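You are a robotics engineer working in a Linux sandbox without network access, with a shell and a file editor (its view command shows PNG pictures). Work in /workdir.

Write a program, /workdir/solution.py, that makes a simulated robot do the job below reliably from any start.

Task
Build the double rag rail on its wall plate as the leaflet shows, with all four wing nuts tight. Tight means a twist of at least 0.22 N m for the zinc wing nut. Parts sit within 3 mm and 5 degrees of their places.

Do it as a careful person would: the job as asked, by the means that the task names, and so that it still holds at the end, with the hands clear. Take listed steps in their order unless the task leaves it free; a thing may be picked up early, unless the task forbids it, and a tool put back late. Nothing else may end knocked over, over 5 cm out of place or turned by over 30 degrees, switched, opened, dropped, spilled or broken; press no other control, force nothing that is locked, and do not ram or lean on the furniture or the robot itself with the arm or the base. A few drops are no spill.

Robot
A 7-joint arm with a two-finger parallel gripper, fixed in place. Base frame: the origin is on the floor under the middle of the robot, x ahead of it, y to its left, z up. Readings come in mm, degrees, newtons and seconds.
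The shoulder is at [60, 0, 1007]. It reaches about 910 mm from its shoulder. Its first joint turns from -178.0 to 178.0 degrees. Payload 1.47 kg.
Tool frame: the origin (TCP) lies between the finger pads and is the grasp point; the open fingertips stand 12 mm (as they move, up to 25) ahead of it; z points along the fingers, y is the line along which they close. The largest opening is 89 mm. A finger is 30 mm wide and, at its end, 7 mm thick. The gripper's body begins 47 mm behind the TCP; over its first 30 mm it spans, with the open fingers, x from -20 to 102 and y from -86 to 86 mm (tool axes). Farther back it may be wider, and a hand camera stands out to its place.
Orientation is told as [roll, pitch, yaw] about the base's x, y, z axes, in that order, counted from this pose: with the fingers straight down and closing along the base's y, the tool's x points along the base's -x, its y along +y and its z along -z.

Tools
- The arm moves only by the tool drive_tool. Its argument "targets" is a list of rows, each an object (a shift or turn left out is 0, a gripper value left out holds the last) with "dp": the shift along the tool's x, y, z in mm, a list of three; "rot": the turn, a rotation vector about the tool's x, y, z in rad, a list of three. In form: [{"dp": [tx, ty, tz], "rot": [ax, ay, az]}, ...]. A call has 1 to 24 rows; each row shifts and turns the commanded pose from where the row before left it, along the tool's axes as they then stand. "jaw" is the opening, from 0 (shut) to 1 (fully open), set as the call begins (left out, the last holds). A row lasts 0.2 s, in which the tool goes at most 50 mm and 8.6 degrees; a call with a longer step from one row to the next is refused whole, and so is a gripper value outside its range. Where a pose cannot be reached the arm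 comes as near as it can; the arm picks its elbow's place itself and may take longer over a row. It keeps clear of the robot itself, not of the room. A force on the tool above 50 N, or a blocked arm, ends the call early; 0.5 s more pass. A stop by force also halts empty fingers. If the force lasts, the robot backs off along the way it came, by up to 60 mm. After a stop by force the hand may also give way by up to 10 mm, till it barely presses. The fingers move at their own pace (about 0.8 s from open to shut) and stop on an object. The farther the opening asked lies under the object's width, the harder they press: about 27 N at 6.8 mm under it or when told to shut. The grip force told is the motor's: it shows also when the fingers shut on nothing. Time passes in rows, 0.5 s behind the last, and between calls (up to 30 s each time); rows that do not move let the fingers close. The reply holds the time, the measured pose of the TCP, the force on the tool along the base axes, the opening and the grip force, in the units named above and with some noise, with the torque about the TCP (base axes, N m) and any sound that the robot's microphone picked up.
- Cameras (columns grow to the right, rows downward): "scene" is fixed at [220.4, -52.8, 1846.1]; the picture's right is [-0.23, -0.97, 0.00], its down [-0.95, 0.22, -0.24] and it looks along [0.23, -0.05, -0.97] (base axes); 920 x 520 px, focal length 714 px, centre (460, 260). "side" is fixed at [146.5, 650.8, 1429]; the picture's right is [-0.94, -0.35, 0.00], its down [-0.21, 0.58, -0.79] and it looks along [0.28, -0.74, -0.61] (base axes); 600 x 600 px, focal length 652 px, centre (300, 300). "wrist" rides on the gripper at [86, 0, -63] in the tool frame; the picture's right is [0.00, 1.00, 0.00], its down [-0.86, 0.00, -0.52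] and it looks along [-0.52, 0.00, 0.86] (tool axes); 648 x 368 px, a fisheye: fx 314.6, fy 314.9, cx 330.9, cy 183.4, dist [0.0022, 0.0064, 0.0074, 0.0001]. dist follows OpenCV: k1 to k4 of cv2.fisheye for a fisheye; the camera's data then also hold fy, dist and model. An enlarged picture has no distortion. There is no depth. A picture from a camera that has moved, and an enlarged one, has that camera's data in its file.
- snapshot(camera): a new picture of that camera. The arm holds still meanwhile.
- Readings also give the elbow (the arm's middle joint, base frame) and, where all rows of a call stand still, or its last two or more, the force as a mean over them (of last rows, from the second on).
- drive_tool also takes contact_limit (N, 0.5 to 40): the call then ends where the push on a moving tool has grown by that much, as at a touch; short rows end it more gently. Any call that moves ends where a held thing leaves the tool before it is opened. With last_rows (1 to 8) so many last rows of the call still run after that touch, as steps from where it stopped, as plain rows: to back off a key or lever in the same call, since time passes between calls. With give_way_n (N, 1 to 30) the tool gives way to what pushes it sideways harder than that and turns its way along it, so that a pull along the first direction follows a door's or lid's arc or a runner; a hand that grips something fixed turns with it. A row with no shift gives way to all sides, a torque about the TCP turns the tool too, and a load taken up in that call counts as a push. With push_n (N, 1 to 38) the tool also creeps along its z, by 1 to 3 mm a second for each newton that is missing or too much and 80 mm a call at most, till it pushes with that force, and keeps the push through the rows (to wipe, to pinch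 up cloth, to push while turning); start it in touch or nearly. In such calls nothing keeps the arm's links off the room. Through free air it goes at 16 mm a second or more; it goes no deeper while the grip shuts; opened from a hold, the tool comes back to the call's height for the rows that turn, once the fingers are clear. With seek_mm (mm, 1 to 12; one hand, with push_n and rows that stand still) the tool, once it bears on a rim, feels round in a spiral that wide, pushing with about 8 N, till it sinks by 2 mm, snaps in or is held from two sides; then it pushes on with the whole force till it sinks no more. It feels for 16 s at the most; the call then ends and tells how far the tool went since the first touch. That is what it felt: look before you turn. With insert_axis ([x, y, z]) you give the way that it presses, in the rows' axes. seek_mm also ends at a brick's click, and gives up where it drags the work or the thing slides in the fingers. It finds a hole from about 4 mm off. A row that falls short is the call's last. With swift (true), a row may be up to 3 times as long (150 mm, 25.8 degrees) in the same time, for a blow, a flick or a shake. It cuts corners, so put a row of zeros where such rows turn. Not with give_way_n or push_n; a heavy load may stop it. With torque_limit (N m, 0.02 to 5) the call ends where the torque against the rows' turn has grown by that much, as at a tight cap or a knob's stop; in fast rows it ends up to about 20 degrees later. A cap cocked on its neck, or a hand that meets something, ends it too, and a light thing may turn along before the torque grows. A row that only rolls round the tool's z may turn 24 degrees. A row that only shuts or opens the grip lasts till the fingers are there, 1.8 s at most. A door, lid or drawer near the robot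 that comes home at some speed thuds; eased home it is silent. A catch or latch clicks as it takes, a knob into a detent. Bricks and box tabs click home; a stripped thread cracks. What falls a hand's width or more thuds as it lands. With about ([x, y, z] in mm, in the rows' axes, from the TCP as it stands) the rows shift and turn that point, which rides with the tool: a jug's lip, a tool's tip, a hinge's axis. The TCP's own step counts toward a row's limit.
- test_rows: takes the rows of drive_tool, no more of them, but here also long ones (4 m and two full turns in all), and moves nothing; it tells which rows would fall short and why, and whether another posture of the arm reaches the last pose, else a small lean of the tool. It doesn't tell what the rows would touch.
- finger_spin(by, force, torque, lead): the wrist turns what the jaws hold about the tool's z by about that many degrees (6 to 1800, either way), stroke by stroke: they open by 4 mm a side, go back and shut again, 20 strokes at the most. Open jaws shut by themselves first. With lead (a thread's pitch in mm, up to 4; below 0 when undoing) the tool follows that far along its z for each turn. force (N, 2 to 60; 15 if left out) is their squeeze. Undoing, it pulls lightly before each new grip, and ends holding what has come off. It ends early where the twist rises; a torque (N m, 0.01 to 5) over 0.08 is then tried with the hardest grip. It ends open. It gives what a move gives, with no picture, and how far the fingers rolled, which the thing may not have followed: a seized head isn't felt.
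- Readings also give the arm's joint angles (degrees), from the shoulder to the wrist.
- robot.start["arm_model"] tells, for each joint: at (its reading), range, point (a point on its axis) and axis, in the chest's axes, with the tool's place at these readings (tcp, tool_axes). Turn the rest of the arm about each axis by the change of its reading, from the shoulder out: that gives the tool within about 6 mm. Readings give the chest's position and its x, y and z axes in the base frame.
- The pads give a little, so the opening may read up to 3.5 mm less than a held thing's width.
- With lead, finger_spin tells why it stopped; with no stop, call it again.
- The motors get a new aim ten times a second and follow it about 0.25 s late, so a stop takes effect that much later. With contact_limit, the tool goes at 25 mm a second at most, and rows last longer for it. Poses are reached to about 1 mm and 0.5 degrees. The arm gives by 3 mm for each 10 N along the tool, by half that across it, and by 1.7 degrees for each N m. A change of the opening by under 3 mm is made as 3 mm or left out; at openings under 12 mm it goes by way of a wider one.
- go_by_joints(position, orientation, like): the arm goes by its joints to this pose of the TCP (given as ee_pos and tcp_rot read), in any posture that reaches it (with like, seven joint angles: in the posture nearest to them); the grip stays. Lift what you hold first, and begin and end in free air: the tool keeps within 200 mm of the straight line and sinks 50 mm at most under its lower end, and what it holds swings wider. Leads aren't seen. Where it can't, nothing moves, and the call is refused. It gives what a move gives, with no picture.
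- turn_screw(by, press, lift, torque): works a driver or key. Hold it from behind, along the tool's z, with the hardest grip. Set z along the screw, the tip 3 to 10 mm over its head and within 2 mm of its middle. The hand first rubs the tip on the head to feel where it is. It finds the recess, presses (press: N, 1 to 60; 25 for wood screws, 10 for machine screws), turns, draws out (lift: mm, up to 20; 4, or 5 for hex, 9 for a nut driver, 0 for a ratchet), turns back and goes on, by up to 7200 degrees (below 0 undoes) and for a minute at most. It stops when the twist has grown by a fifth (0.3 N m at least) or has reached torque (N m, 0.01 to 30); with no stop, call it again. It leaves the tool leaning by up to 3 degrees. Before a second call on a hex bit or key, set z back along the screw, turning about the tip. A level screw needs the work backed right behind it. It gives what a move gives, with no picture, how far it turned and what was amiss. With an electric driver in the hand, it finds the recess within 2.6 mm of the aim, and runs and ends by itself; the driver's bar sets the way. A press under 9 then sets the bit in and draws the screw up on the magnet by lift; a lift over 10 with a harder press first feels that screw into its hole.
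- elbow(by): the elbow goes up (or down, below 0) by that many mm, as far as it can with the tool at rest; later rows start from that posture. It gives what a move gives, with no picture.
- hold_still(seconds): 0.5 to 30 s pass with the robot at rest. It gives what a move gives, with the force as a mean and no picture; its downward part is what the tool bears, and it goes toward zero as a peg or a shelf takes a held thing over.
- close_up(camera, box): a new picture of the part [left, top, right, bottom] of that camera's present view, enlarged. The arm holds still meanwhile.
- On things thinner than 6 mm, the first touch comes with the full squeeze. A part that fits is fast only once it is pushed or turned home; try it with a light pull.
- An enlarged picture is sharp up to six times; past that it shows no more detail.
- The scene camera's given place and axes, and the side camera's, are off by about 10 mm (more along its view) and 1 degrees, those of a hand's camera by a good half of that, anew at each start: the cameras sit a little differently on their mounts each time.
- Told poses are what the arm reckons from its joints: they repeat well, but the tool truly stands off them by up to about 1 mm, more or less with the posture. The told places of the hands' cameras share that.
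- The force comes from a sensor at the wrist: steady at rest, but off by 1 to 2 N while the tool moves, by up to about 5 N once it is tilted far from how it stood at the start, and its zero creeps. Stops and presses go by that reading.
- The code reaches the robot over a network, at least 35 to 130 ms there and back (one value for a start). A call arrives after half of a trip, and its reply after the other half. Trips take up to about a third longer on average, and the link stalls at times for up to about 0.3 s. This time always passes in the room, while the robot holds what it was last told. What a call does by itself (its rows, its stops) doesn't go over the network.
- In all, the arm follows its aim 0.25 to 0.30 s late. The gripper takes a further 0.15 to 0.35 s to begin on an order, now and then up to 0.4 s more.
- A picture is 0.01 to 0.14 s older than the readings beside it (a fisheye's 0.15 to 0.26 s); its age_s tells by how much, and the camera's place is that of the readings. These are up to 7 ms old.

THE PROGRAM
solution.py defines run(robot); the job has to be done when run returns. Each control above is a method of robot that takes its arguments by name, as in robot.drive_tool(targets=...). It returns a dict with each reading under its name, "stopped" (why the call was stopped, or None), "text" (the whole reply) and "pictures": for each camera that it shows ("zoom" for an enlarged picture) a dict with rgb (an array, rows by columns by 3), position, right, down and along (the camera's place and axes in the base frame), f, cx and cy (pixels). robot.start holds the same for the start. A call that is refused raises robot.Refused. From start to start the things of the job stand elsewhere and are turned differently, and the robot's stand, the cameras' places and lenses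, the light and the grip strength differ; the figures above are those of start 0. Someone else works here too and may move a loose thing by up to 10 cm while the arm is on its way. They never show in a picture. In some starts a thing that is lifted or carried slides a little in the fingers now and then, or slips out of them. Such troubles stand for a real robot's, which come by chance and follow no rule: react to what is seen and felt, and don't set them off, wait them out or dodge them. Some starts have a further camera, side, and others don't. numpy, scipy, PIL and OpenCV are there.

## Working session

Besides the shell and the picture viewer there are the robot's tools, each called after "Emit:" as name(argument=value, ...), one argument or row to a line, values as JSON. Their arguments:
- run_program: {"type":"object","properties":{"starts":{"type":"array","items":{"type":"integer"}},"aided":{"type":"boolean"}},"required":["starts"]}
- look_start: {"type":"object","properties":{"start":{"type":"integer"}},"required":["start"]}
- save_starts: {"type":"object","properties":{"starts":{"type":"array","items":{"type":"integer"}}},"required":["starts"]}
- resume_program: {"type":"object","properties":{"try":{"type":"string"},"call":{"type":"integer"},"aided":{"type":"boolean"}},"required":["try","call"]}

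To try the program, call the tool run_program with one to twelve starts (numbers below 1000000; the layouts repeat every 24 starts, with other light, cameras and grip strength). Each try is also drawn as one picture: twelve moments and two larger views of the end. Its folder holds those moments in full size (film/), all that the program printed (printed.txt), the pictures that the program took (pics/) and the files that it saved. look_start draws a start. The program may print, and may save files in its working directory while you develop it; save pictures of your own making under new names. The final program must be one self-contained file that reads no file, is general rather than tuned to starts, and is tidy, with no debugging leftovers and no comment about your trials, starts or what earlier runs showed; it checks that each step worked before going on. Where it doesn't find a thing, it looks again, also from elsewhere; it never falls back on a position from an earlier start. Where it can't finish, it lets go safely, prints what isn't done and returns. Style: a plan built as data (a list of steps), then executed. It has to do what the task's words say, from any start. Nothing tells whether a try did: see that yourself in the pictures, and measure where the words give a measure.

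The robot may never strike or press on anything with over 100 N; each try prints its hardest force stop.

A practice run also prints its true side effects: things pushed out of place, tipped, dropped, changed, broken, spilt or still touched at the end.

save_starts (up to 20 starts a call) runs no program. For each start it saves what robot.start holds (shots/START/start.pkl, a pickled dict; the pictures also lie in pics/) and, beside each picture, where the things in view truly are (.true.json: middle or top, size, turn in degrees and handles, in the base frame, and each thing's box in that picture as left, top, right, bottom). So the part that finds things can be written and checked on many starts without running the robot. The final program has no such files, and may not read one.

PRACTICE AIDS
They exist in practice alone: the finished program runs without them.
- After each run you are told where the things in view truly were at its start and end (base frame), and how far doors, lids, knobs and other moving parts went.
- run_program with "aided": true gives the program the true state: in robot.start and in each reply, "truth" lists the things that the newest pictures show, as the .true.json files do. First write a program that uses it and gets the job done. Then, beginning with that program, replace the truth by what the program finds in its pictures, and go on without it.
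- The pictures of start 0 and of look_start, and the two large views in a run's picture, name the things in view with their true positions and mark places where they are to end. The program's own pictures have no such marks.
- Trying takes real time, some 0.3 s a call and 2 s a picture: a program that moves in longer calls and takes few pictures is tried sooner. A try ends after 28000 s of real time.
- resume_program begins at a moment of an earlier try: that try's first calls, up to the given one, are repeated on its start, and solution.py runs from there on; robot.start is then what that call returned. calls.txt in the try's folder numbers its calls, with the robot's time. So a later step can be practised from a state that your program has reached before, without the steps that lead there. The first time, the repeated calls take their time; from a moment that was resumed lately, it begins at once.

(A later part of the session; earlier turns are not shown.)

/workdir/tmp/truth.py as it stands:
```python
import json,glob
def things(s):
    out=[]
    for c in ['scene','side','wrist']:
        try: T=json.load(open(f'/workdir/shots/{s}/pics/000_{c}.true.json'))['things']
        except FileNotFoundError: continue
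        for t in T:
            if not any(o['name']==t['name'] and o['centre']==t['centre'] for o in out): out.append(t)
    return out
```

```bash
cd /workdir/src; cat 77_handle.py 80_build.py
```

```text
# ---------------------------------------------------------------------------
# Taking parts up and setting them down
# ---------------------------------------------------------------------------

class Handler(Finder):
    def lower(self, goal, slow=6.0, limit=7.0):
        """Moves straight to a pose, the last slow mm gently; returns how far short of it something is in the way."""
        way = unit(goal[:3, 3] - self.arm.aim[:3, 3])
        limit += 5 * norm(goal[:2, 2])      # the force reads less truly when the tool is tilted
        short = math.inf
        while True:
            poses = straight(self.arm.aim, goal, 1.0)
            if len(poses) > slow + 2:
                near = shift(-way * slow) @ goal
                poses = straight(self.arm.aim, near, 3.5) + straight(near, goal, 1.0)
            if self.arm.drive(poses, contact_limit=limit):
                return 0.0
            before, short = short, max(float(np.dot(goal[:3, 3] - self.arm.pose[:3, 3], way)), 0.0)
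            if short < 0.8 or short > before - 0.6 or "leant" in self.arm.reply["text"]:
                return short

    def comes_free(self, limit):
        """Pulls lightly upward; tells whether what the fingers grip comes along."""
        return self.lower(shift(Z * 12) @ self.arm.pose, limit=limit) < 4

    def back_off(self, distance):
        self.arm.line(self.arm.aim @ shift(-Z * distance), 10.0)

    def take_one_of(self, parts):
        """Takes up the first of the parts that the hand can get at; tells whether there is one."""
        for part in parts:
            for grasp in grasps(self.scene, self.arm, part, self.tried)[:25]:
                if self.can_reach(grasp.tool @ shift(-Z * HOVER), grasp.tool):
                    self.tried.append(grasp.hold)
                    self.take(part, grasp)
                    self.sight_held()
                    self.tried.pop()
                    return True
        return False

    def take(self, part, grasp):
        arm = self.arm
        self.scene.parts.remove(part)
        grip = inv(grasp.tool) @ part.pose
        LOG("grasp", f"open {grasp.opening:.0f} width {grasp.width:.0f} bite {grasp.bite} polar {arm.polar(grasp.tool).round()}", 0, grip)
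        arm.drive(straight(arm.aim, self.aloft(arm.aim), 30.0), jaw=grasp.opening / FULL_OPENING)
        self.travel(grasp.tool @ shift(-Z * HOVER))
        if part.kind is BAR:
            arm.line(shift(Z * 40) @ arm.aim)
            end = max((-CAP_X, CAP_X), key=lambda x: np.dot(x * part.pose[:3, 0], -grasp.tool[:3, 0]))
            view, slack = self.look_at(apply(part.pose, X * end), 25), (1, 1, 1, 0.3, 0.3, 0.3)
        else:
            view, slack = self.look_at(part.outline, 8), (2, 2, 0.15, 1.5, 1.5, 2)
        T, score = fit(part.kind.shape, part.pose, [view], FINE[1:], slack)
        LOG("hover", part.kind.name, score, T, [view], part.kind.shape, part.pose)
        if score < FAIR_FIT:
            raise Setback(f"the {part.kind.name} is not where it was")
        if part.kind is not BAR:
            part.pose = T
        tool = shift(T[:3, 3] - apply(grasp.tool, grip[:3, 3])) @ grasp.tool
        arm.reckon()
        arm.trim(tool @ shift(-Z * HOVER))
        deeper = 2.0 if grasp.bite < 6 else 0.0     # a shallow grasp feels for what the part lies on
        if self.lower(tool @ shift(Z * deeper), limit=3.5) > deeper + 1.5:
            self.back_off(HOVER)
            raise Setback(f"the fingers met something beside the {part.kind.name}")
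        arm.jaws(0)
        LOG("shut", f"width {arm.opening} force {arm.reply['grip_force']} {arm.reply['contact_force']}", 0, inv(arm.pose) @ part.pose)
        if not 0.55 * grasp.width - 3.5 < arm.opening < grasp.width + 4:
            arm.jaws(grasp.opening)
            self.back_off(HOVER)
            raise Setback(f"the fingers missed the {part.kind.name}")
        self.held, self.grip = part, inv(arm.pose) @ part.pose
        if part.kind is BAR:
            along = unit(self.grip[:3, 0] * [1, 0, 1])
            self.grip = frame(self.grip[:3, 3] * [1, 0, 1], along[2] * along - Z, along)
        if not self.comes_free(7.0):
            raise Setback(f"the {part.kind.name} does not come up")
        self.rise()

    def check_grip(self):
        if self.arm.opening < 2.5:
            raise Setback(f"the {self.held.kind.name} slipped out of the fingers")

    def sight_held(self):
        """Measures how the part sits in the hand; tells whether it was seen."""
        kind = self.held.kind
        self.arm.rest()
        self.check_grip()
        if kind is BAR:
            return True
        expected = self.arm.pose @ self.grip
        view = self.eye.look(apply(expected, corners(kind.size)), 6)
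        rolls = [expected @ turn(axis * angle) for axis in (X, Y, Z) for angle in (-21, -14, -7, 7, 14, 21)]
        slack = (8, 8, 8, 10, 10, 10)
        T, score = fit(kind.shape, expected, [view], FINE[1:], slack)
        other, better = search(kind.shape, [expected] + rolls, [view], 8, 19, slack=slack)
        if better > score + 0.03:
            T, score = other, better
        LOG("held", kind.name, score, inv(view.tool) @ T, [view], kind.shape, self.grip, T)
        if score > FAIR_FIT:
            self.grip = inv(view.tool) @ T
        return score > FAIR_FIT

    def let_go(self, spare=5.0, built=False):
        """Opens the fingers and draws them back; the part is noted where it is."""
        part, self.held = self.held, None
        part.pose, part.built = self.arm.pose @ self.grip, built
        self.scene.parts.append(part)
        self.arm.jaws(self.arm.opening + 2 + 2 * spare)
        self.back_off(30)
        return part

    def is_free(self, spot, kind):
        """Whether a level pose is a place on the board with room for a part and for the hand round it."""
        half = np.array([25, 25, 0] if kind is NUT else [kind.size[0] / 2, 20, 0])
        if np.any(np.abs(apply(inv(self.scene.board) @ spot, corners(2 * half))[:, :2]) > BOARD_SIZE[:2] / 2 - 8):
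            return False
        space = box_points(Z * 7 - half - [8, 14, 0], Z * 7 + half + [8, 14, 0], 8)
        if kind is NUT:
            space = np.vstack([space] + [spokes(Z, 60) * radius + Z * 55 for radius in (65, 90)])
        return self.scene.distance(apply(spot, space), self.scene.parts).min() > 6.9

    def berths(self):
        """Poses of the tool that set the held part down on a free place of the board, the best and nearest first."""
        arm, kind = self.arm, self.held.kind
        foot = shift([*arm.shoulder[:2], self.scene.board[2, 3]])

        @functools.lru_cache(maxsize=None)
        def free_spots(reach, yaw):
            spots = (foot @ turn(Z * angle) @ shift(X * reach) for angle in range(-120, 121, 3))
            return [(norm((spot - arm.pose)[:2, 3]) / 400, spot) for spot in spots
                    if self.is_free(spot @ turn(Z * yaw), kind)]

        options = []
        for cost, tool in ways_down(kind, self.grip, arm.opening):
            for reach, yaw in itertools.product(range(300, 626, 25), range(0, 360, 15)):
                turned = turn(Z * yaw) @ tool
                strain = arm.strain(foot @ shift(X * reach) @ turned)
                if strain < 0.8:
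                    options += [(cost + 2 * strain + abs(reach - 450) / 400 + far, spot @ turned)
                                for far, spot in free_spots(reach, 0 if kind is NUT else yaw % 180)]
        return cheapest(options)

    def set_down(self):
        """Sets the held part down on a free place of the board, and returns it."""
        roomy = (T for T in self.berths() if self.scene.room(
            [T, T @ shift(-Z * 30), shift(Z * 30) @ T, shift(Z * 70) @ T], self.arm.opening + 10) >= -0.1)
        for T in itertools.islice(roomy, 40):
            if self.can_reach(shift(Z * 15) @ T, T):
                LOG("berth", str(self.arm.polar(T).round()), 0, T @ self.grip)
                self.travel(shift(Z * 15) @ T)
                self.arm.trim(shift(Z * 15) @ T)
                self.lower(shift(-Z * 3) @ T, limit=3.0)
                LOG("short", "", self.arm.pose[2, 3] - T[2, 3], self.arm.pose @ self.grip)
                return self.let_go(3.0)
        raise Setback(f"there is no place to set the {self.held.kind.name} down")

    def shoves(self, part):
        """Ways to push a part to a freer place, as the tool's first pose and its shift; the best come first."""
        scene, others = self.scene, self.scene.others(part)
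        skin = apply(part.pose, part.kind.skin[::7])
        floor = skin[:, 2].min()
        slab = skin * [1, 1, 0] + Z * (floor + 7)
        funnel = np.vstack([slab[::9] + out * radius + Z * height for out in spokes(Z, 12)
                            for radius, height in ((12, 0), (24, 0), (45, 30), (70, 55), (95, 70))])
        options = []
        for angle, length in itertools.product(range(0, 360, 15), (25, 50, 90, 140, 200)):
            way = bearing(heading(scene.plate[:3, 0]) + angle) * length
            track = np.vstack([slab + way * share for share in np.linspace(0, 1, length // 5)[1:]])
            aside = apply(inv(scene.board), part.place + way)
            if scene.distance(track, others).min() > -1 and aside[1] > 15 - BOARD_SIZE[1] / 2:
                options.append((np.mean(scene.distance(funnel + way, others) < 6) + length / 4000, way))
        hand = hand_points(0)[0]
        for way, (pitch, roll), yaw in itertools.product(cheapest(options), LEANS, range(0, 360, 90)):
            axes = upright_tool(None, heading(way) + yaw) @ turn([roll, pitch, 0])
            points, ahead = apply(axes, hand), unit(way)
            tips = points[points[:, 2] < points[:, 2].min() + 12]
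            back = (tips @ ahead).max() - ((skin - part.place) @ ahead).min() + 3
            place = (part.place - tips.mean(0) + ahead * (tips.mean(0) @ ahead - back)) * [1, 1, 0]
            for aside in (0, -5, 5):
                tool = shift(place + np.cross(Z, ahead) * aside + Z * (floor + 2.5 - tips[:, 2].min())) @ axes
                path = [shift(way * share) @ tool for share in np.linspace(0, 1, 2 + int(norm(way) / 12))]
                exits = [T @ shift(-Z * up) for T in (tool, path[-1]) for up in (10, 25, HOVER)]
                if self.arm.strain(tool) < 1 and all(scene.room([T], 0, part) >= 0 for T in path + exits):
                    yield tool, way

    def shove(self, part):
        """Pushes a part, with the fingers shut, out of a place where it cannot be taken; tells whether it could."""
        for tool, way in itertools.islice(self.shoves(part), 12):
            if self.can_reach(tool @ shift(-Z * HOVER), tool, shift(way) @ tool):
                LOG("shove", str(way), 0, tool)
                self.rise()
                self.arm.jaws(0)
                self.travel(tool @ shift(-Z * HOVER))
                self.arm.trim(self.arm.aim)
                if self.lower(tool, limit=4.0) < 2:
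                    part.pose = shift(way - unit(way) * (3 + self.lower(shift(way) @ tool, limit=5.0))) @ part.pose
                self.back_off(HOVER)
                return True
        return False

    def free_hand(self):
        """Sets down what the fingers hold, lets go of what they grip, and lifts them clear."""
        arm = self.arm
        arm.rest()
        if self.held and arm.opening >= 2.5 and self.comes_free(5.0):
            self.rise()
            self.sight_held()
            self.scene.parts.remove(self.set_down())
        if self.held:
            self.scene.lost.append(Part(self.held.kind, arm.pose @ self.grip))
            self.held = None
        if arm.opening >= 2.5 and arm.reply["grip_force"] > 5:
            arm.jaws(arm.opening + 10)
        self.rise(20)

    def recover(self):
        """Frees the hand and looks at the table anew."""
        self.free_hand()
        if self.scene.board is not None:
            self.arm.jaws(FULL_OPENING)
            views = self.tiles(self.scene.board)
            self.find_plate_again(views)
            self.take_stock(views)

    def stand_clear(self):
        """Leaves the hand empty, open and well above the table."""
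        arm = self.arm
        try:
            self.free_hand()
        except (Setback, arm.robot.Refused):
            if self.held:
                self.lower(shift(Z * (TABLE_Z - arm.aim[2, 3])) @ arm.aim, limit=4.0)
                self.let_go()
        self.rise(50)
        arm.jaws(FULL_OPENING)


# ---------------------------------------------------------------------------
# Building parts in
# ---------------------------------------------------------------------------

FEELERS = [np.zeros(3)] * 2 + list(0.8 * spokes(Z, 6)[[0, 3, 1, 4, 2, 5]])     # where to aim, try after try


def seats(kind, spot):
    """The poses, in the plate's frame, in which a part sits rightly at this spot."""
    T = shift([*spot, kind.level]) @ turn(Z * (0 if kind is BAR else 90))
    return [T @ turn(Z * yaw) @ turn(X * flip) for yaw in (0, 180) for flip in (0, 180)[:1 + kind.two_sided]]


def over_studs(kind):
    """How high above its seat a part clears the studs."""
    return STUD_TOP - kind.level + kind.size[2] / 2


class Builder(Handler):
    def tool_for(self, seat, height=0.0):
        return self.scene.plate @ shift(Z * height) @ seat @ inv(self.grip)

    def release_height(self, seat):
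        """How near to its seat the fingers have room to bring the held part, or None."""
        width = self.arm.opening + 1.5
        for height in np.arange(0, 8.0):
            T = self.tool_for(seat, height)
            if min(self.scene.room([T], width), self.scene.room([T, T @ shift(-Z * 30)], width + 8)) >= -0.2:
                return height
        return None

    def seat_for_held(self, spot):
        """The seat that the held part can be brought to as it is held now, or None."""
        kind = self.held.kind
        if abs(self.grip[1, 1]) < math.cos(math.radians(4)):
            return None
        options = [(self.arm.strain(T) + abs(self.arm.polar(T)[5]) / 300, seat) for seat in seats(kind, spot)
                   for T in [self.tool_for(seat)] if T[2, 2] < -0.8]
        for seat in cheapest(options):
            if (self.release_height(seat) is not None
                    and self.can_reach(self.tool_for(seat, over_studs(kind) + 15), self.tool_for(seat))):
                return seat
        return None

    def fetch(self, kind, suits):
        """Takes a part up, and sets it down and takes it anew until suits() gives something, which it returns."""
        for _ in range(7):
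            parts = sorted(self.scene.loose(kind), key=self.precedence)
            if not parts:
                raise Setback(f"no {kind.name} is to be seen")
            if self.take_one_of(parts):
                way = suits()
                if way is not None:
                    return way
                self.find_again(self.set_down())
            else:
                self.make_room(parts[0])
        raise Setback(f"the {kind.name} does not come to lie well in the hand")

    def precedence(self, part):
        """What lies on top is taken first, and what lies right side up."""
        return -round(part.place[2] / 8) - 2 * part.upright - self.scene.parts.index(part) / 100

    def make_room(self, part):
        """Moves a loose neighbour of the part out of the way, or else the part itself."""
        skin = apply(part.pose, part.kind.skin)
        gaps = [(box_distance(skin, other.pose, other.kind.size).min(), other)
                for other in self.scene.others(part) if not other.built]
        if self.take_one_of(cheapest(pair for pair in gaps if pair[0] < 30)):
            self.find_again(self.set_down())
        elif self.shove(part):
            self.find_again(part)
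        else:
            raise Setback(f"there is no way to take the {part.kind.name}")

    def line_up(self, seat):
        """Measures the held part and the plate from close by, and brings the part over its seat."""
        kind, along = self.held.kind, self.scene.plate[:3, 0]
        high = self.lifted(self.tool_for(seat, over_studs(kind)))
        side = math.copysign(1, -np.dot(high[:3, 0], along) if kind is BAR else seat[0, 3])
        self.travel(high if kind is BAR else self.lifted(shift(-55 * side * along) @ high))
        if not self.sight_held():
            raise Setback(f"the {kind.name} is not to be seen in the hand")
        if not self.sight_plate(side):
            raise Setback("the wall plate is not where it was")
        self.arm.line(self.lifted(self.tool_for(seat, over_studs(kind))))
        self.arm.trim(self.tool_for(seat, over_studs(kind) + 3))

    def install(self, kind, spot):
        """Builds a block or a bar in, and sees to it that it sits rightly."""
        for part, seat in itertools.product(self.scene.loose(kind), seats(kind, spot)):
            off = inv(self.scene.plate @ seat) @ part.pose      # it may have fallen onto its seat
            if norm(off[:3, 3]) < 3 and norm(rotation_of(off)) < 4:
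                part.pose, part.built = self.scene.plate @ seat, True
        if not self.scene.built_at(kind, spot):
            seat = self.fetch(kind, lambda: self.seat_for_held(spot))
            for offset in FEELERS:
                aim = shift(offset) @ seat
                self.line_up(aim)
                short = self.lower(self.tool_for(aim, over_studs(kind) - 4), slow=8, limit=5.0)
                LOG("entered", str(self.arm.reply["contact_force"]), short, inv(self.tool_for(seat)) @ self.arm.pose)
                self.check_grip()
                if short < 0.8:
                    break
            else:
                raise Setback(f"the {kind.name} does not go over the studs")
            short = self.lower(self.tool_for(aim, self.release_height(seat) or 0.0), slow=4, limit=9.0)
            LOG("seated", f"h {self.release_height(seat)} {self.arm.reply['contact_force']}", short, inv(self.tool_for(seat)) @ self.arm.pose)
            self.let_go(3.0, built=True).pose = self.scene.plate @ seat
            self.rise(40)
        if kind is BAR:
            self.centre_bar(spot)
        else:
            self.seat_block(self.scene.built_at(kind, spot))

    def seat_block(self, part):
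        """Looks whether a block lies on its seat; if that is in doubt, presses it down and feels its height."""
        kind = part.kind
        view = self.look_at(part.outline, 12, part)
        seen, score = fit(kind.shape, part.pose, [view], FINE, (1, 1, 5, 3, 3, 1))
        LOG("check", kind.name, score, inv(part.pose) @ seen, [view], kind.shape, None, seen)
        if score > 0.62 and norm(seen[:3, 3] - part.place) < 2.2 and norm(rotation_of(seen @ inv(part.pose))) < 2.5:
            return
        top = part.place + Z * (kind.size[2] / 2 + tip_reach(0))
        tools = [upright_tool(top, heading(part.pose[:3, 0]) + yaw) for yaw in range(0, 360, 90)]
        tool = max(tools, key=lambda T: min(self.scene.room([shift(Z * 3) @ T], 0, part), 1) - 5 * self.arm.strain(T))
        self.travel(self.lifted(tool))
        self.arm.jaws(0)
        height = self.lower(shift(-Z * 4) @ tool, limit=12.0) - 4
        LOG("pressed", kind.name, height, self.arm.pose)
        self.rise()
        if height < -3:
            self.scene.lose(part)
        if abs(height) > 3:
            raise Setback(f"the {kind.name} is not on its seat")

    def bar_offset(self, bar):
        """How far a built-in bar is seen off its seat, along the plate."""
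        views, along = [], self.scene.plate[:3, 0]
        for x in (-CAP_X, CAP_X):
            self.go_and_face(bar.place + along * x, heading(self.scene.plate[:3, 1]), 200, 20)
            views.append(self.look_at(bar.place + along * x, 45, bar))
        seen, score = max((fit(BAR.shape, shift(along * x) @ bar.pose, views, FINE, (5, 5, 0.1, 0.05, 0.05, 3))
                           for x in range(-27, 28, 3)), key=lambda found: found[1])
        off = (seen[:3, 3] - bar.place) @ self.scene.plate[:3, :3]
        LOG("bar", "", score, shift(off), views, BAR.shape, None, seen)
        if score < 0.9 * FAIR_FIT or abs(off[1]) > 4:
            self.scene.lose(bar)
            raise Setback("the rail bar is not in its grooves")
        return off[0]

    def centre_bar(self, spot):
        """Slides a bar along its grooves until it stands out alike at both ends."""
        arm, bar = self.arm, self.scene.built_at(BAR, spot)
        if not bar:
            raise Setback("the rail bar is not in its grooves")
        for _ in range(4):
            off = self.bar_offset(bar)
            if abs(off) < 1.3:
                return
            way = self.scene.plate[:3, 0] * off
            tools = (upright_tool(bar.place + way + Z * 18, heading(way) + yaw) for yaw in (0, 180))
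            tool = min(tools, key=lambda T: arm.strain(T) + abs(arm.polar(T)[5]) / 300)
            self.travel(self.lifted(tool))
            arm.jaws(27)
            arm.trim(shift(Z * 20) @ tool)
            if self.lower(tool, limit=5.0) > 2:
                raise Setback("the fingers met something beside the rail bar")
            arm.jaws(0)
            self.lower(shift(-way) @ tool, limit=10.0)
            arm.jaws(27)
            self.rise()
        raise Setback("the rail bar does not come to the middle")
```

```bash
cd /workdir/src; cat 85_nut.py 88_plan.py dev_log.py d_full.py d_res.py
```

```text
# ---------------------------------------------------------------------------
# The wing nuts
# ---------------------------------------------------------------------------

SPIN_OPENING = 46.0     # the fingers swing clear of the wings
HUB_GRIP = 17.5         # how high the TCP stands over the middle of a nut held by its hub
CAUGHT = 9.5            # a nut that stands less high over its seat has dropped onto the thread
AWKWARD = 12.0          # the cost of a grasp that may well fail
SNUG, TIGHT = 0.12, 0.36    # N m


class Fitter(Builder):
    def move_nuts_aside(self):
        """Brings nuts that are easier to get at now than beside the finished rail to a free place."""
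        scene = self.scene
        rail = [Part(kind, scene.plate @ seats(kind, spot)[0], True) for kind in KIT for spot in SPOTS[kind].values()]

        def effort(nut, parts):
            found = grasps(replace(scene, parts=parts), self.arm, nut, [], 1)
            return found[0].cost if found else math.inf

        for nut in scene.loose(NUT):
            for _ in range(3):
                later = effort(nut, rail) if box_distance(nut.place[None], scene.plate, PLATE_SIZE)[0] < 90 else 0
                if later < AWKWARD:
                    break
                if effort(nut, scene.parts) < later - 2 and self.take_one_of([nut]):
                    self.find_again(self.set_down())
                    break
                if later < math.inf or not self.shove(nut):
                    break
                nut = self.find_again(nut)

    def nut_is_upright(self):
        return (angle_between(self.grip[:3, 2], -Z) < 5 and abs(self.grip[0, 3]) < 6) or None

    def swing_room(self, spot):
        """The lowest and the highest heading of the camera between which to turn the nut at this spot."""
        place = apply(self.scene.plate, [*spot, NUT.level + HUB_GRIP + 2])
        angles = self.radial(place) + np.arange(-160, 161, 10)
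        hand = hand_points(round(SPIN_OPENING))[0]
        costs = [self.arm.strain(T) + max(0, 40 - self.scene.over_clutter(apply(T, hand)).min()) / 25
                 for T in (upright_tool(place, angle) for angle in angles)]
        return cheapest((max(costs[i:i + n + 1]) + np.mean(costs[i:i + n + 1]) / 10 + extra, angles[[i, i + n]])
                        for n, extra in ((18, 0), (9, 0.3)) for i in range(len(angles) - n))[0]

    def camera_heading(self):
        """Counted on from straight out, so that it does not wrap within the wrist's range."""
        return self.radial(self.arm.aim[:3, 3]) + self.arm.polar(self.arm.aim)[5]

    def screw(self, by, step, axis=None, **options):
        """Turns the tool clockwise round an upright axis, following the thread down; tells whether it got there."""
        start = self.arm.aim
        axis = start[:3, 3] if axis is None else axis
        return self.arm.drive([shift(-Z * THREAD_PITCH * angle / 360) @ turn(-Z * angle, axis) @ start
                               for angle in np.linspace(0, by, 1 + math.ceil(by / step))[1:]], **options)

    def start_nut(self, spot):
        """Sets a nut on a stud and gives it its first turn; a light pull tells that it has caught."""
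        for nut in self.scene.loose(NUT):       # one may be on the stud already
            nut.built = nut.upright and norm(nut.place - apply(self.scene.plate, [*spot, NUT.level + 4])) < 7
        if self.scene.built_at(NUT, spot):
            return
        arm = self.arm
        low, high = self.swing_room(spot)
        self.fetch(NUT, self.nut_is_upright)
        wings = (inv(self.scene.plate) @ upright_tool(None, high) @ self.grip)[:3, 0]
        seat = shift([*spot, NUT.level]) @ turn(Z * heading(wings))
        for offset in FEELERS:
            aim = shift(offset) @ seat
            self.line_up(aim)
            if angle_between(self.grip[:3, 2], -Z) > 10:
                break
            self.lower(self.tool_for(aim, 5), slow=20, limit=4.0)
            height = arm.pose[2, 3] - self.tool_for(aim)[2, 3]
            LOG("touch", f"{low:.0f} {high:.0f}", height, inv(self.scene.plate @ seat) @ arm.pose @ self.grip)
            if height < CAUGHT:
                self.screw(high - low, 8.0, (arm.aim @ self.grip)[:3, 3], torque_limit=SNUG)
            caught = not self.comes_free(3.0)
            LOG("pull", f"{arm.opening}", caught, inv(self.scene.plate @ seat) @ arm.pose @ self.grip)
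            self.check_grip()
            if caught:
                self.let_go(6.0, built=True)
                return
        raise Setback("the wing nut does not catch the thread")

    def sight_nut(self, nut, spot, camera_heading):
        """Looks from just above how high a nut stands on its stud and how it is turned; returns its height."""
        seat = self.scene.plate @ shift([*spot, NUT.level])
        above = upright_tool(seat[:3, 3] + Z * (HUB_GRIP + 45), camera_heading)
        self.travel(self.lifted(above))
        self.arm.jaws(SPIN_OPENING)
        self.sight_plate(math.copysign(1, spot[0]))
        seat = self.scene.plate @ shift([*spot, NUT.level])
        view = self.look_at(seat[:3, 3] + Z * 4, 26, nut)
        guesses = [seat @ shift(Z * z) @ turn(Z * yaw) for z in (1, 4, 7) for yaw in range(0, 180, 12)]
        seen, score = search(NUT.shape, guesses, [view], 0, 10, slack=(0.4, 0.4, 4, 0.5, 0.5, 15))
        LOG("nut", "", score, inv(seat) @ seen, [view], NUT.shape, None, seen)
        if score < FAIR_FIT:
            self.scene.lose(nut)
            raise Setback("the wing nut is not on its stud")
        height = seen[2, 3] - seat[2, 3]
        nut.pose = shift(seat[:3, 3] + Z * height) @ turn(Z * heading(seen[:3, 0]))
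        return height

    def regrip(self, nut, low, high):
        """Swings the open fingers back and shuts them on a nut: on its hub if there is room, else on its wing tips."""
        arm, wings = self.arm, heading(nut.pose[:3, 0])
        hub, either = (high + 5 - (high + 5 - wings) % period for period in (180, 90))
        place = nut.place * [1, 1, 0] + Z * (max(nut.place[2], self.scene.plate[2, 3] + NUT.level + 1.5) + HUB_GRIP)
        start, goal = self.camera_heading(), hub if hub > low + 30 else either
        arm.reckon()
        above = place + Z * 16 if arm.aim[2, 3] > place[2] + 16 else place
        arm.drive(straight(arm.aim, upright_tool(above, start), 15.0) + [
            upright_tool(above, angle) for angle in np.linspace(start, goal, 2 + int(abs(goal - start) / 24))[1:]])
        if above is not place:
            arm.trim(upright_tool(above, goal))
            if self.lower(upright_tool(place, goal), limit=5.0) > 2:
                raise Setback("the fingers met something beside the wing nut")
        zero = arm.reply["ft_torque"][2]
        arm.jaws(0)
        if arm.opening < 10:
            raise Setback("the fingers missed the wing nut")
        return zero

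    def stroke(self, nut, low, zero, snug):
        """Turns a gripped nut on, briskly while it runs free. Returns the last twist felt."""
        arm, twist = self.arm, 0.0
        start = self.camera_heading()
        slow_until = start - 30 if snug else math.inf
        while twist < TIGHT and self.camera_heading() > low + 2:
            if self.camera_heading() > slow_until:
                self.screw(4, 2)
            else:
                far = nut.place[2] > self.scene.plate[2, 3] + NUT.level + 2.5
                if not self.screw(self.camera_heading() - low, 24 if far else 12, torque_limit=SNUG):
                    slow_until = self.camera_heading() - 20
            twist = arm.reply["ft_torque"][2] - zero
            if twist > TIGHT:
                arm.rest()
                twist = min(twist, arm.reply["ft_torque"][2] - zero)
            if twist > SNUG:
                slow_until = self.camera_heading() - 20
            LOG("stroke", f"w {arm.opening} F {arm.reply['contact_force']} h {self.camera_heading():.0f} nut {nut.place[2] - self.scene.plate[2, 3] - NUT.level:.1f} tool {arm.pose[2, 3] - self.scene.plate[2, 3] - NUT.level - HUB_GRIP:.1f}", twist, shift(arm.pose[:3, 3] - nut.place))
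        by = start - self.camera_heading()
        nut.pose = shift(-Z * THREAD_PITCH * by / 360) @ turn(-Z * by, nut.place) @ nut.pose
        return twist

    def tighten(self, spot):
        """Runs a nut down its stud and tightens it until the wrist feels twist enough."""
        if not self.scene.built_at(NUT, spot):
            self.start_nut(spot)
        nut = self.scene.built_at(NUT, spot)
        low, high = self.swing_room(spot)
        height = self.sight_nut(nut, spot, np.clip(self.camera_heading(), low, high))
        twist = TIGHT if height < 2.0 else 0.0
        for _ in range(math.ceil((max(height, 0) + 2.5) / THREAD_PITCH * 360 / (high - low)) + 2):
            twist = self.stroke(nut, low, self.regrip(nut, low, high), twist > SNUG)
            self.arm.jaws(SPIN_OPENING)
            if twist >= TIGHT:
                break
        else:
            raise Setback("the wing nut does not come tight")
        if self.sight_nut(nut, spot, self.camera_heading()) > 3.0:
            raise Setback("the wing nut is fast, but stands too high")


# ---------------------------------------------------------------------------
# The plan
# ---------------------------------------------------------------------------

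TRIES = 8

PLAN = [
    ("find the wall plate and the parts", Fitter.get_bearings),
    ("move aside the wing nuts that the rail would shut in", Fitter.move_nuts_aside),
    *((f"put on the {side} spacer block", Fitter.install, SPACER, spot) for side, spot in FEET.items()),
    *((f"put on the {side} lower saddle", Fitter.install, SADDLE, spot) for side, spot in FEET.items()),
    *((f"lay in the {row} rail bar", Fitter.install, BAR, spot) for row, spot in GROOVES.items()),
    *((f"put on the {side} upper clamp", Fitter.install, CLAMP, spot) for side, spot in FEET.items()),
    *((f"put on the {side} steel strap", Fitter.install, STRAP, spot) for side, spot in FEET.items()),
    *((f"centre the {row} rail bar", Fitter.centre_bar, spot) for row, spot in GROOVES.items()),
    *((f"screw on the {stud} wing nut", Fitter.tighten, spot) for stud, spot in STUDS.items()),
    *((f"check that the {stud} wing nut is still tight", Fitter.tighten, spot) for stud, spot in STUDS.items()),
]


def carry_out(fitter, name, action, *arguments):
    """Tries a step until it works, with a new look at the table after each setback; tells whether it did."""
    fitter.tried.clear()
    for attempt in range(TRIES):
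        try:
            if attempt:
                fitter.recover()
            action(fitter, *arguments)
            return True
        except (Setback, fitter.arm.robot.Refused) as trouble:
            print(f"Could not {name}: {trouble}.")
            LOG("!!!", f"{name}: {trouble}", 0, np.eye(4))
    return False


def run(robot):
    fitter = Fitter(robot)
    steps = list(PLAN)
    try:
        while steps and carry_out(fitter, *steps[0]):
            del steps[0]
    finally:
        fitter.stand_clear()
        print("Not done: " + "; ".join(step[0] for step in steps) + "." if steps else
              "The rag rail is built, and all four wing nuts are tight.")
import pickle, base64, time, traceback
np.set_printoptions(precision=1, suppress=True, linewidth=200)
DEV = dict(n=0, calls=0, t=0, log=open('log.txt', 'w'), pics=True)
class Counted:
    def __init__(self, robot):
        self._robot, self.start, self.Refused = robot, robot.start, robot.Refused
    def __getattr__(self, name):
        def call(**k):
            DEV['calls'] += 1
            r = getattr(self._robot, name)(**k)
            DEV['t'] = r.get('t', DEV['t'])
            if r.get('stopped') or name in ('finger_spin',) or 'heard' in r['text'] or 'sound' in r['text'] or DEV.get('verbose'):
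                SAY('   call', DEV['calls'], name, {a: b for a, b in k.items() if a != 'targets'}, ' | '.join(l for l in r['text'].split('\n') if not l.startswith(('joint', 'elbow', 'chest')))[:900])
            return r
        return call
def SAY(*a):
    print(*a, file=DEV['log'], flush=True)
def six(T):
    return f"{T[:3, 3]} {rotation_of(T)}"
def LOG(tag, name, score, T, views=(), shape=None, old=None, drawn=None):
    DEV['n'] += 1
    extra = '' if old is None else f" moved {T[:3, 3] - old[:3, 3]} {rotation_of(T @ inv(old))}"
    SAY(f"{DEV['n']:3d} c{DEV['calls']} t{DEV['t']:.0f} {tag} {name} {score:.2f} {six(T)}{extra}")
    if views and DEV['pics']:
        ims = []
        for view in views:
            im = np.clip(view.rgb * 1.2, 0, 255).astype(np.uint8).copy()
            p, _ = view.visible_edges(shape, T if drawn is None else drawn)
            for u in view.pixels(p): cv2.circle(im, (int(u[0] * 16), int(u[1] * 16)), 16, (0, 255, 255), -1, cv2.LINE_AA, 4)
            ims.append(cv2.resize(im, (int(im.shape[1] * 600 / im.shape[0]), 600), interpolation=cv2.INTER_AREA))
        cv2.imwrite(f"L{DEV['n']:03d}_{tag}.jpg", np.hstack(ims)[..., ::-1])
KINDS = {k.name: k for k in KIT}
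def CHECKPOINT(B, tag):
    s = B.scene
    state = dict(calls=DEV['calls'], tag=tag, start={k: v for k, v in B.arm.robot.start.items() if k in ('chest position', 'arm_model')},
                 lens={k: (np.zeros((368, 648, 0)) if k == 'rgb' else v) for k, v in B.eye.lens.items()}, told=B.eye.told_mount, mount=B.eye.mount, aim=B.arm.aim,
                 board=s.board, plate=s.plate, parts=[(p.kind.name, p.pose, p.built) for p in s.parts],
                 chart=s.chart.T, clutter=s.clutter.astype(np.float16), held=B.held and B.held.kind.name, grip=B.grip)
    pickle.dump(state, open(f'state_{tag}.pkl', 'wb'))
    SAY('== checkpoint', tag, 'call', DEV['calls'])
def RESTORE(cls, robot, state):
    robot.start = {**robot.start, **state['start'], 'pictures': {'wrist': state['lens']}}
    B = cls(robot)
    B.eye.told_mount, B.eye.mount, B.arm.aim, B.arm.resting = state['told'], state['mount'], state['aim'], False
    s = B.scene
    s.board, s.plate, s.parts = state['board'], state['plate'], [Part(KINDS[n], T, b) for n, T, b in state['parts']]
    s.chart, s.clutter = Chart(state['chart'], (1200, 560), 1.5), state['clutter'].astype(np.float32)
    B.held, B.grip = state['held'] and Part(KINDS[state['held']], np.eye(4)), state['grip']
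    DEV['calls'] = state['calls']
    return B
_run, _carry = run, carry_out
def carry_out(fitter, name, action, *arguments):
    ok = _carry(fitter, name, action, *arguments)
    i = [s[0] for s in PLAN].index(name)
    SAY('#####', i, name, ok, 't', DEV['t'], 'cpu', round(time.process_time()))
    if ok: CHECKPOINT(fitter, str(i))
    return ok
def run(robot):
    try:
        _run(Counted(robot))
    except Exception:
        SAY(traceback.format_exc()); print(traceback.format_exc()[-400:])
def run(robot):
    B = RESTORE(Fitter, Counted(robot), STATE)
    try:
        for step in PLAN[FIRST:LAST]:
            if not carry_out(B, *step): break
        B.stand_clear()
    except Exception:
        SAY(traceback.format_exc()); print(traceback.format_exc()[-400:])
```

```bash
cd /workdir; cat tmp/lg.sh tmp/ctx.sh tmp/sum.sh tmp/lib.py tmp/t2.py; grep -n "N on\|force on\|50 N\|stopped" runs/033_start15/log.txt | grep -v contact_limit | cut -c1-260 | head; grep -h "examine wing" runs/033*/log.txt runs/031*/log.txt | awk '{for(i=1;i<=NF;i++) if($i=="nut"){print int($(i+1)*20)/20; break}}' | sort -n | uniq -c
```

```text
#!/bin/bash
# lg.sh RUNDIR from to [pattern]
sed 's/| ft_torque[^|]*//; s/| grip_force[^|]*//; s/; the commanded pose.*//; s/ 0.00 \[0. 0. 0.\] \[0. 0. 0.\]//; s/  */ /g; s/the force on the tool changed by as much as was asked/F/; s/drive_tool//; s/contact_//g; s/np.float64//' /workdir/runs/$1/log.txt | grep -v -E ' stroke |checkpoint' | awk -v a=$2 -v b=$3 '$1+0==$1 && $1+0>0 {n=$1} n>=a && n<=b' | grep -E "${4:-.}" | cut -c1-${5:-160}
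#!/bin/bash
# ctx.sh RUNDIR before [max]  : log lines before each setback
sed 's/| ft_torque[^|]*//; s/| grip_force[^|]*//; s/; the commanded pose.*//; s/ 0.00 \[0. 0. 0.\] \[0. 0. 0.\]//; s/  */ /g; s/the force on the tool changed by as much as was asked/F/; s/drive_tool//; s/contact_//g' /workdir/runs/$1/log.txt | grep -v -E ' stroke |checkpoint' | grep -B$2 '!!!' | cut -c1-210 | head -${3:-60}
#!/bin/bash
# short summary of a run's logs
for d in /workdir/runs/$1*; do echo "== $(basename $d) $(grep '#####' $d/log.txt | tail -1 | cut -c7-120) | touches $(grep ' touch ' $d/log.txt | awk '{printf "%s ", $7}')"; grep -E '!!!|Traceback|Error|pressed' $d/log.txt | sed 's/ 0.00 \[.*//' | cut -c1-170; done
import sys, pickle, glob, time, os
sys.path.insert(0,'/workdir/tmp')
from sheet import sheet
from truth import things
for f in sorted(glob.glob('/workdir/src/[1-8][0-9]_*.py')): exec(compile(open(f).read(),f,'exec'))
np.set_printoptions(precision=2,suppress=True,linewidth=200)
def draw(view, items, gain=1.3):
    im=np.clip(view.rgb*gain,0,255).astype(np.uint8).copy()
    for shape,T in items:
        p,_=view.visible_edges(shape,T)
        for u in view.pixels(p): cv2.circle(im,(int(u[0]*16),int(u[1]*16)),16,(0,255,255),-1,cv2.LINE_AA,4)
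    return im
def label(im,t):
    cv2.putText(im,t,(5,28),cv2.FONT_HERSHEY_SIMPLEX,0.9,(255,255,0),2); return im
def true_board(s):
    S=[np.array(t['centre']) for t in things(s%24) if t['name']=='steel strap']; u=unit(S[0]-S[1]); m=(S[0]+S[1])/2
    v=np.cross(Z,u); v*=np.sign(v@m); return frame(m+72*v-Z*11,Z,np.cross(v,Z))

def load(path):
    R=pickle.load(open(path if path.endswith('.pkl') else path+'/rec.pkl','rb'))
    return R
class FakeRobot:
    def __init__(s,start): s.start=start
def picture_of(R,i):
    p=dict(R['calls'][i][2]['pictures']['zoom']); p['rgb']=cv2.imdecode(p['rgb'],1); return p
def eye_of(R):
    A=Arm(FakeRobot(R['start'])); return A,Eye(A)
def view_of(R,note,E,blockers=()):
    i,tool,op=note[:3]
    return View(picture_of(R,i),tool,E.mount,[*hand_shape(op).solids_at(tool),*blockers])
def start_no(p): return int(p.rstrip('/').split('start')[-1])
KINDS={k.name:k for k in KIT}
def scene_of(path):
    st=pickle.load(open(path,'rb')); s=Scene(st['board'],st['plate'],[Part(KINDS[n],T,b) for n,T,b in st['parts']],[],Chart(st['chart'],(1200,560),1.5),st['clutter'].astype(np.float32)); return s,st
exec(open('/workdir/tmp/lib.py').read())
LOG=lambda *a,**k:None
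st0=pickle.load(open('/workdir/shots/8/start.pkl','rb'))
M=Handler(FakeRobot(st0)); M.scene,st=scene_of('/workdir/runs/031_start8/state_15.pkl'); M.eye.mount=st['mount']
S=M.scene
nut=S.loose(NUT)[0]
def rep(tag):
    t=time.time(); g=grasps(S,M.arm,nut,[],1); print(tag,len(g),[(round(x.cost,1),float(x.bite),round(x.width),M.arm.polar(x.tool).round()) for x in g[:2]],round(time.time()-t))
def sh(tag):
    t=time.time(); r=next(M.shoves(nut),None); print(tag,'shove',r and (M.arm.polar(r[0]).round(),r[1]),round(time.time()-t))
    if r:
        p0=nut.pose; nut.pose=shift(r[1])@p0; rep('   after'); nut.pose=p0
for k in range(2):
    sh('all')
    P0=S.parts; S.parts=[nut]; rep('unbuilt'); sh('unbuilt'); S.parts=P0
    nut.pose=pose(Rotation.from_rotvec([53.3,129.7,73.2],degrees=True).as_matrix(),[620.6,31.9,746.6])
174:   call 672 drive_tool {'torque_limit': 0.12} t: 955.8 | ee_pos: [442.8, 286.8, 852.7] | tcp_rot: [0.3, 0.2, -106.3] | contact_force: [-0.5, -0.8, 0.9] | ft_torque: [0.11, -0.04, -0.07] | gripper_width: 15.2 | grip_force: 22.3 | stopped in row 3: the torqu
250:   call 893 drive_tool {'torque_limit': 0.12} t: 1350.5 | ee_pos: [503.0, 347.5, 852.5] | tcp_rot: [0.2, 0.0, -106.7] | contact_force: [-0.9, -0.4, 0.3] | ft_torque: [0.13, -0.2, -0.09] | gripper_width: 15.2 | grip_force: 22.9 | stopped in row 4: the torqu
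338:   call 1211 drive_tool {'torque_limit': 0.12} t: 1880.2 | ee_pos: [598.5, 130.3, 852.7] | tcp_rot: [-0.1, -0.1, -132.7] | contact_force: [-0.2, 0.3, -0.2] | ft_torque: [0.07, -0.02, -0.15] | gripper_width: 15.2 | grip_force: 22.9 | stops so far: 2, the ha
396:   call 1378 drive_tool {'torque_limit': 0.12} t: 2170.5 | ee_pos: [658.0, 189.2, 851.6] | tcp_rot: [0.1, 0.1, -130.5] | contact_force: [0.5, -0.2, -0.3] | ft_torque: [0.03, -0.01, -0.15] | gripper_width: 15.2 | grip_force: 23.2 | stops so far: 2, the hard
      1 -0.25
      1 -0.15
      4 -0.1
      5 -0.05
      5 0
      3 0.1
      1 0.15
      1 0.2
      5 0.3
     25 0.35
     45 0.4
     52 0.45
     95 0.5
     46 0.55
     25 0.6
```

```bash
cd /workdir; tmp/ctx.sh 033_start15 9 45; echo; tmp/ctx.sh 033_start8 7 50
```

```text
 call 893  {'torque_limit': 0.12} t: 1350.5 | ee_pos: [503.0, 347.5, 852.5] | tcp_rot: [0.2, 0.0, -106.7] | force: [-0.9, -0.4, 0.3] | gripper_width: 15.2 | stopped in row 4: the torque grew by the amount asked
215 c914 t1372 plate 0.73 [550.7 239.6 749.3] [ 0. -0. -44.8] moved [0.1 0.2 0. ] [-0. 0. 0.]
216 c915 t1372 nut 0.62 [0. 0.1 0.8] [ 0. 0. 91.9]
##### 15 screw on the far left wing nut True t 1372.2 cpu 113
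217 c916 t1372 grasp open 27 width 19 bite 4.75 polar [535. 67. 775. -0. 0. -37.] 0.00 [-9. 0.4 27.2] [-89.6 14.9 12.9]
218 c920 t1389 hover wing nut 0.55 [258.4 488.1 748. ] [89.6 10.5 39.3] moved [ 0.3 -0.2 -0. ] [-1.1 -1.2 0.3]
 call 931  {'limit': np.float64(3.5000000000000004)} t: 1403.5 | ee_pos: [265.9, 493.3, 774.0] | tcp_rot: [0.0, -0.1, -149.8] | force: [-1.1, -0.6, 0.8] | gripper_width: 26.4 | stopped in row 21: F
219 c932 t1405 shut width 16.4 force 22.6 [-6.0, 2.1, 1.6] 0.00 [-7.1 5.6 26.8] [-91.4 15.8 12.7]
 call 933  {'limit': np.float64(7.035980556550876)} t: 1407.5 | ee_pos: [261.5, 496.7, 786.7] | tcp_rot: [0.0, 0.4, -150.1] | force: [-1.2, -0.2, 0.1] | gripper_width: 0.0 | stopped in row 10: the held thing le
220 c935 t1410 !!! screw on the near right wing nut: the wing nut slipped out of the fingers
221 c959 t1438 plate 0.75 [551. 239.3 749.3] [ 0.1 -0.1 -44.8] moved [ 0.3 -0.2 0. ] [ 0. -0. 0.]
222 c967 t1449 examine wing nut 0.62 [261.4 496.6 747.9] [ -58.9 99. -110.6]
223 c968 t1449 grasp open 27 width 19 bite 4.0 polar [536. 68. 775. -0. 0. -23.] 0.00 [-0. 0.1 27.4] [-16.6 118. 118.9]
224 c972 t1471 hover wing nut 0.62 [261.8 496.6 748. ] [ -59. 98.5 -111.3] moved [ 0.4 -0. 0. ] [-0.6 -0. -0.1]
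225 c976 t1479 shut width 13.6 force 23.0 [-6.6, 4.7, 2.6] 0.00 [ 0.7 7.3 27.1] [-17.5 118.9 117.7]
 call 977  {'limit': np.float64(7.053081093537209)} t: 1480.6 | ee_pos: [259.1, 501.0, 782.2] | tcp_rot: [-0.6, 0.2, -134.8] | force: [-1.1, -0.6, 4.0] | gripper_width: 0.0 | stops so far: 1, the hardest at 50 
226 c980 t1485 !!! screw on the near right wing nut: the wing nut slipped out of the fingers
--
228 c996 t1501 untwisted [20.4, 1.2, -11.2, 90.7, 0.3, 87.8, -36.0] 0.00 [ 534.5 78. 1118.8] [166.2 69. 0.6]
229 c1004 t1512 plate 0.74 [551.4 239.2 749.3] [ 0.1 -0.1 -44.8] moved [ 0.4 -0.2 -0.1] [ 0. -0. -0.]
230 c1012 t1523 examine wing nut 0.54 [258.8 489.6 748.4] [114.3 46.1 27. ]
231 c1013 t1523 grasp open 45 width 37 bite 2.5 polar [ 529. 68. 770. -27. 12. -114.] 0.00 [-10.2 0. 19.5] [-22.2 23.1 -87.4]
232 c1017 t1542 hover wing nut 0.49 [259.1 489.6 748.4] [114.4 46.3 26.5] moved [ 0.3 0. -0. ] [-0.1 0.5 -0.1]
233 c1023 t1553 shut width 27.9 force 22.6 [-6.8, -0.8, 14.9] 0.00 [-8.3 0.4 27. ] [-22.7 22.7 -87.3]
 call 1024  {'limit': np.float64(9.469709332921155)} t: 1553.8 | ee_pos: [252.2, 498.4, 781.9] | tcp_rot: [-0.3, 29.1, 134.7] | force: [-2.3, -0.1, 6.4] | gripper_width: 0.0 | stops so far: 1, the hardest at 50
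 call 1025  {'limit': np.float64(9.469709332921155)} t: 1555.2 | ee_pos: [253.2, 496.9, 783.7] | tcp_rot: [-0.2, 29.1, 134.7] | force: [-1.1, -2.4, 5.9] | gripper_width: 0.0 | stops so far: 2, the hardest at 50
 call 1026  {'limit': np.float64(9.469709332921155)} t: 1556.6 | ee_pos: [254.0, 496.2, 785.5] | tcp_rot: [-0.2, 29.3, 134.7] | force: [-0.3, -1.0, 0.6] | gripper_width: 0.0 | stops so far: 2, the hardest at 50
234 c1029 t1561 !!! screw on the near right wing nut: the wing nut slipped out of the fingers

 13 c151 t185 examine wing nut 0.49 [ 524. -363.3 757.2] [ 22.6 -112.7 -114.1]
 14 c159 t197 examine wing nut 0.53 [607.8 -11.9 748. ] [-86.7 42.6 -66. ]
##### 0 find the wall plate and the parts True t 196.9 cpu 33
 15 c160 t197 grasp open 44 width 36 bite 4.0 polar [ 557. -1. 765. 0. -0. -170.] 0.00 [ 9.4 -0.8 17.1] [ 76.9 -71.3 -89.5]
 16 c165 t237 hover wing nut 0.52 [607.7 -11.7 748.1] [-87.7 42.8 -65.4] moved [-0.1 0.2 0. ] [-0.3 0.9 0.2]
 call 168  {'limit': np.float64(3.5)} t: 244.2 | ee_pos: [616.9, -9.7, 764.0] | tcp_rot: [0.1, -0.1, 9.0] | force: [0.0, 0.2, 0.5] | gripper_width: 44.4 | stopped in row 21: F
 17 c169 t247 shut width 15.1 force 25.7 [-1.0, 0.1, 4.2] 0.00 [ 9.7 -0.5 17.5] [ 76. -70.8 -90.4]
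 18 c171 t250 !!! move aside the wing nuts that the rail would shut in: the fingers missed the wing nut
 19 c196 t278 plate 0.73 [510.7 -69.7 749.3] [ 0.1 -0. -89.9] moved [0.3 0.3 0.1] [ 0. -0. 0.]
 20 c204 t287 examine wing nut 0.47 [631.6 2.1 748.4] [ -7. -117. 113.7]
 21 c205 t287 grasp open 25 width 20 bite 3.25 polar [561. -0. 772. 23. -6. 165.] 0.00 [-9. -1.8 25.2] [113.2 8.6 -5.2]
 22 c210 t325 hover wing nut 0.50 [631.7 1.7 748.5] [ -7.7 -115.8 114.1] moved [ 0.1 -0.3 0. ] [-0.9 0.1 -0.6]
 23 c214 t333 shut width 14.8 force 28.0 [-0.8, 0.2, 2.3] 0.00 [-9.1 -1.8 23.9] [113.8 8.9 -4.5]
 call 216  {} t: 337.1 | ee_pos: [620.9, -3.3, 882.5] | tcp_rot: [23.7, 0.1, -15.1] | force: [0.0, 0.1, 0.2] | gripper_width: 0.0 | stopped in row 4: the held thing left the tool
 24 c217 t338 !!! move aside the wing nuts that the rail would shut in: the wing nut slipped out of the fingers
--
 35 c252 t394 plate 0.74 [510.6 -69.9 749.3] [ 0.1 -0.1 -89.9] moved [-0. -0.2 -0.1] [-0. -0. -0.1]
 36 c260 t404 examine wing nut 0.43 [638.4 37.9 749.7] [-38.2 100.6 133. ]
##### 1 move aside the wing nuts that the rail would shut in True t 404.3 cpu 167
 37 c261 t404 grasp open 38 width 26 bite 13.0 polar [509. 18. 783. 3. 9. -18.] 0.00 [ 0. -0. 24.5] [-179.3 -0. 15.7]
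 38 c265 t439 hover spacer block 0.80 [539.2 158.1 759.1] [ 0.1 -0.1 -0. ] moved [ 0. -0.1 -0.1] [-0. 0. -0.1]
 39 c269 t447 shut width 25.9 force 28.0 [0.1, 0.2, 0.5] 0.00 [ 0.1 0.3 24.9] [179.2 0.3 -15.8]
 call 271  {} t: 451.1 | ee_pos: [543.9, 158.4, 878.3] | tcp_rot: [-0.2, -9.8, -179.8] | force: [0.0, -0.1, 0.0] | gripper_width: 0.0 | stopped in row 4: the held thing left the tool
 40 c272 t452 !!! put on the left spacer block: the spacer block slipped out of the fingers
--
##### 11 put on the right steel strap True t 977.6 cpu 210
135 c687 t984 bar 0.36 [ 0.1 -0.4 0. ] [0. 0. 0.]
##### 12 centre the far rail bar True t 984.4 cpu 210
136 c695 t992 bar 0.45 [-0.9 -0.4 0. ] [0. 0. 0.]
##### 13 centre the near rail bar True t 991.7 cpu 211
137 c696 t992 grasp open 49 width 37 bite 7.0 polar [586. -38. 776. 0. -0. 152.] 0.00 [-4.5 -0. 18.8] [-69.1 70.6 -67.8]
138 c700 t1001 hover wing nut 0.15 [ 523.4 -362.1 757.2] [ 22.5 -113. -114.8] moved [-0.6 1.2 0. ] [ 0.2 -0.3 -0.5]
139 c700 t1001 !!! screw on the near left wing nut: the wing nut is not where it was
--
256 c1164 t1794 pull 16.1 1.00 [ 0.2 -0.9 7.5] [ 1. -0.2 179.8]
257 c1170 t1800 plate 0.72 [508.3 -69.9 749.7] [ 0. -0.1 -89.7] moved [-0.6 -0.2 0.3] [-0.1 -0. -0.2]
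258 c1171 t1800 nut 0.63 [0. 0. 7.7] [ 0.2 -0.1 126.7]
 call 1221  {'torque_limit': 0.12} t: 1903.6 | ee_pos: [465.7, -180.1, 853.0] | tcp_rot: [0.1, 0.1, -171.6] | force: [-0.6, -0.5, -0.2] | gripper_width: 15.1 | stopped in row 3: the torque grew by the amount as
281 c1240 t1922 plate 0.84 [508.2 -69.9 749.6] [ 0.1 -0.1 -89.7] moved [-0.2 0. -0.1] [ 0. -0. -0.]
282 c1241 t1922 nut 0.65 [-0. -0. 0.7] [ 0.1 -0. 79.9]
##### 16 screw on the near right wing nut True t 1922.4 cpu 349
283 c1241 t1922 !!! screw on the far right wing nut: there is no way to take the wing nut
--
295 c1282 t2002 untwisted [94.8, 0.0, -90.0, 92.0, -0.2, 86.9, -42.9] 0.00 [ 536.9 39.8 1120.4] [164.1 72.7 1.6]
296 c1283 t2002 twisted [94.8, 0.0, -90.0, 92.0, -0.2, 86.9, -42.9] 0.00 [ 536.9 39.8 1120.4] [164.1 72.7 1.6]
297 c1285 t2005 untwisted [94.6, 0.0, -89.8, 92.0, -0.2, 86.8, -43.0] 0.00 [ 537.2 39.5 1120.3] [164. 72.7 1.6]
298 c1293 t2015 examine wing nut -0.12 [ 558.4 -210.7 751.2] [ 0.6 -54.3 6.7]
299 c1301 t2027 examine wing nut -0.02 [571.5 -82.3 768.4] [26.3 31.2 86.1]
300 c1309 t2037 examine wing nut 0.38 [638.4 37.9 749.2] [-73.4 -28. -9.5]
301 c1317 t2048 examine wing nut 0.44 [638.4 38.2 749.5] [-74.1 -28.4 -9.8]
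```

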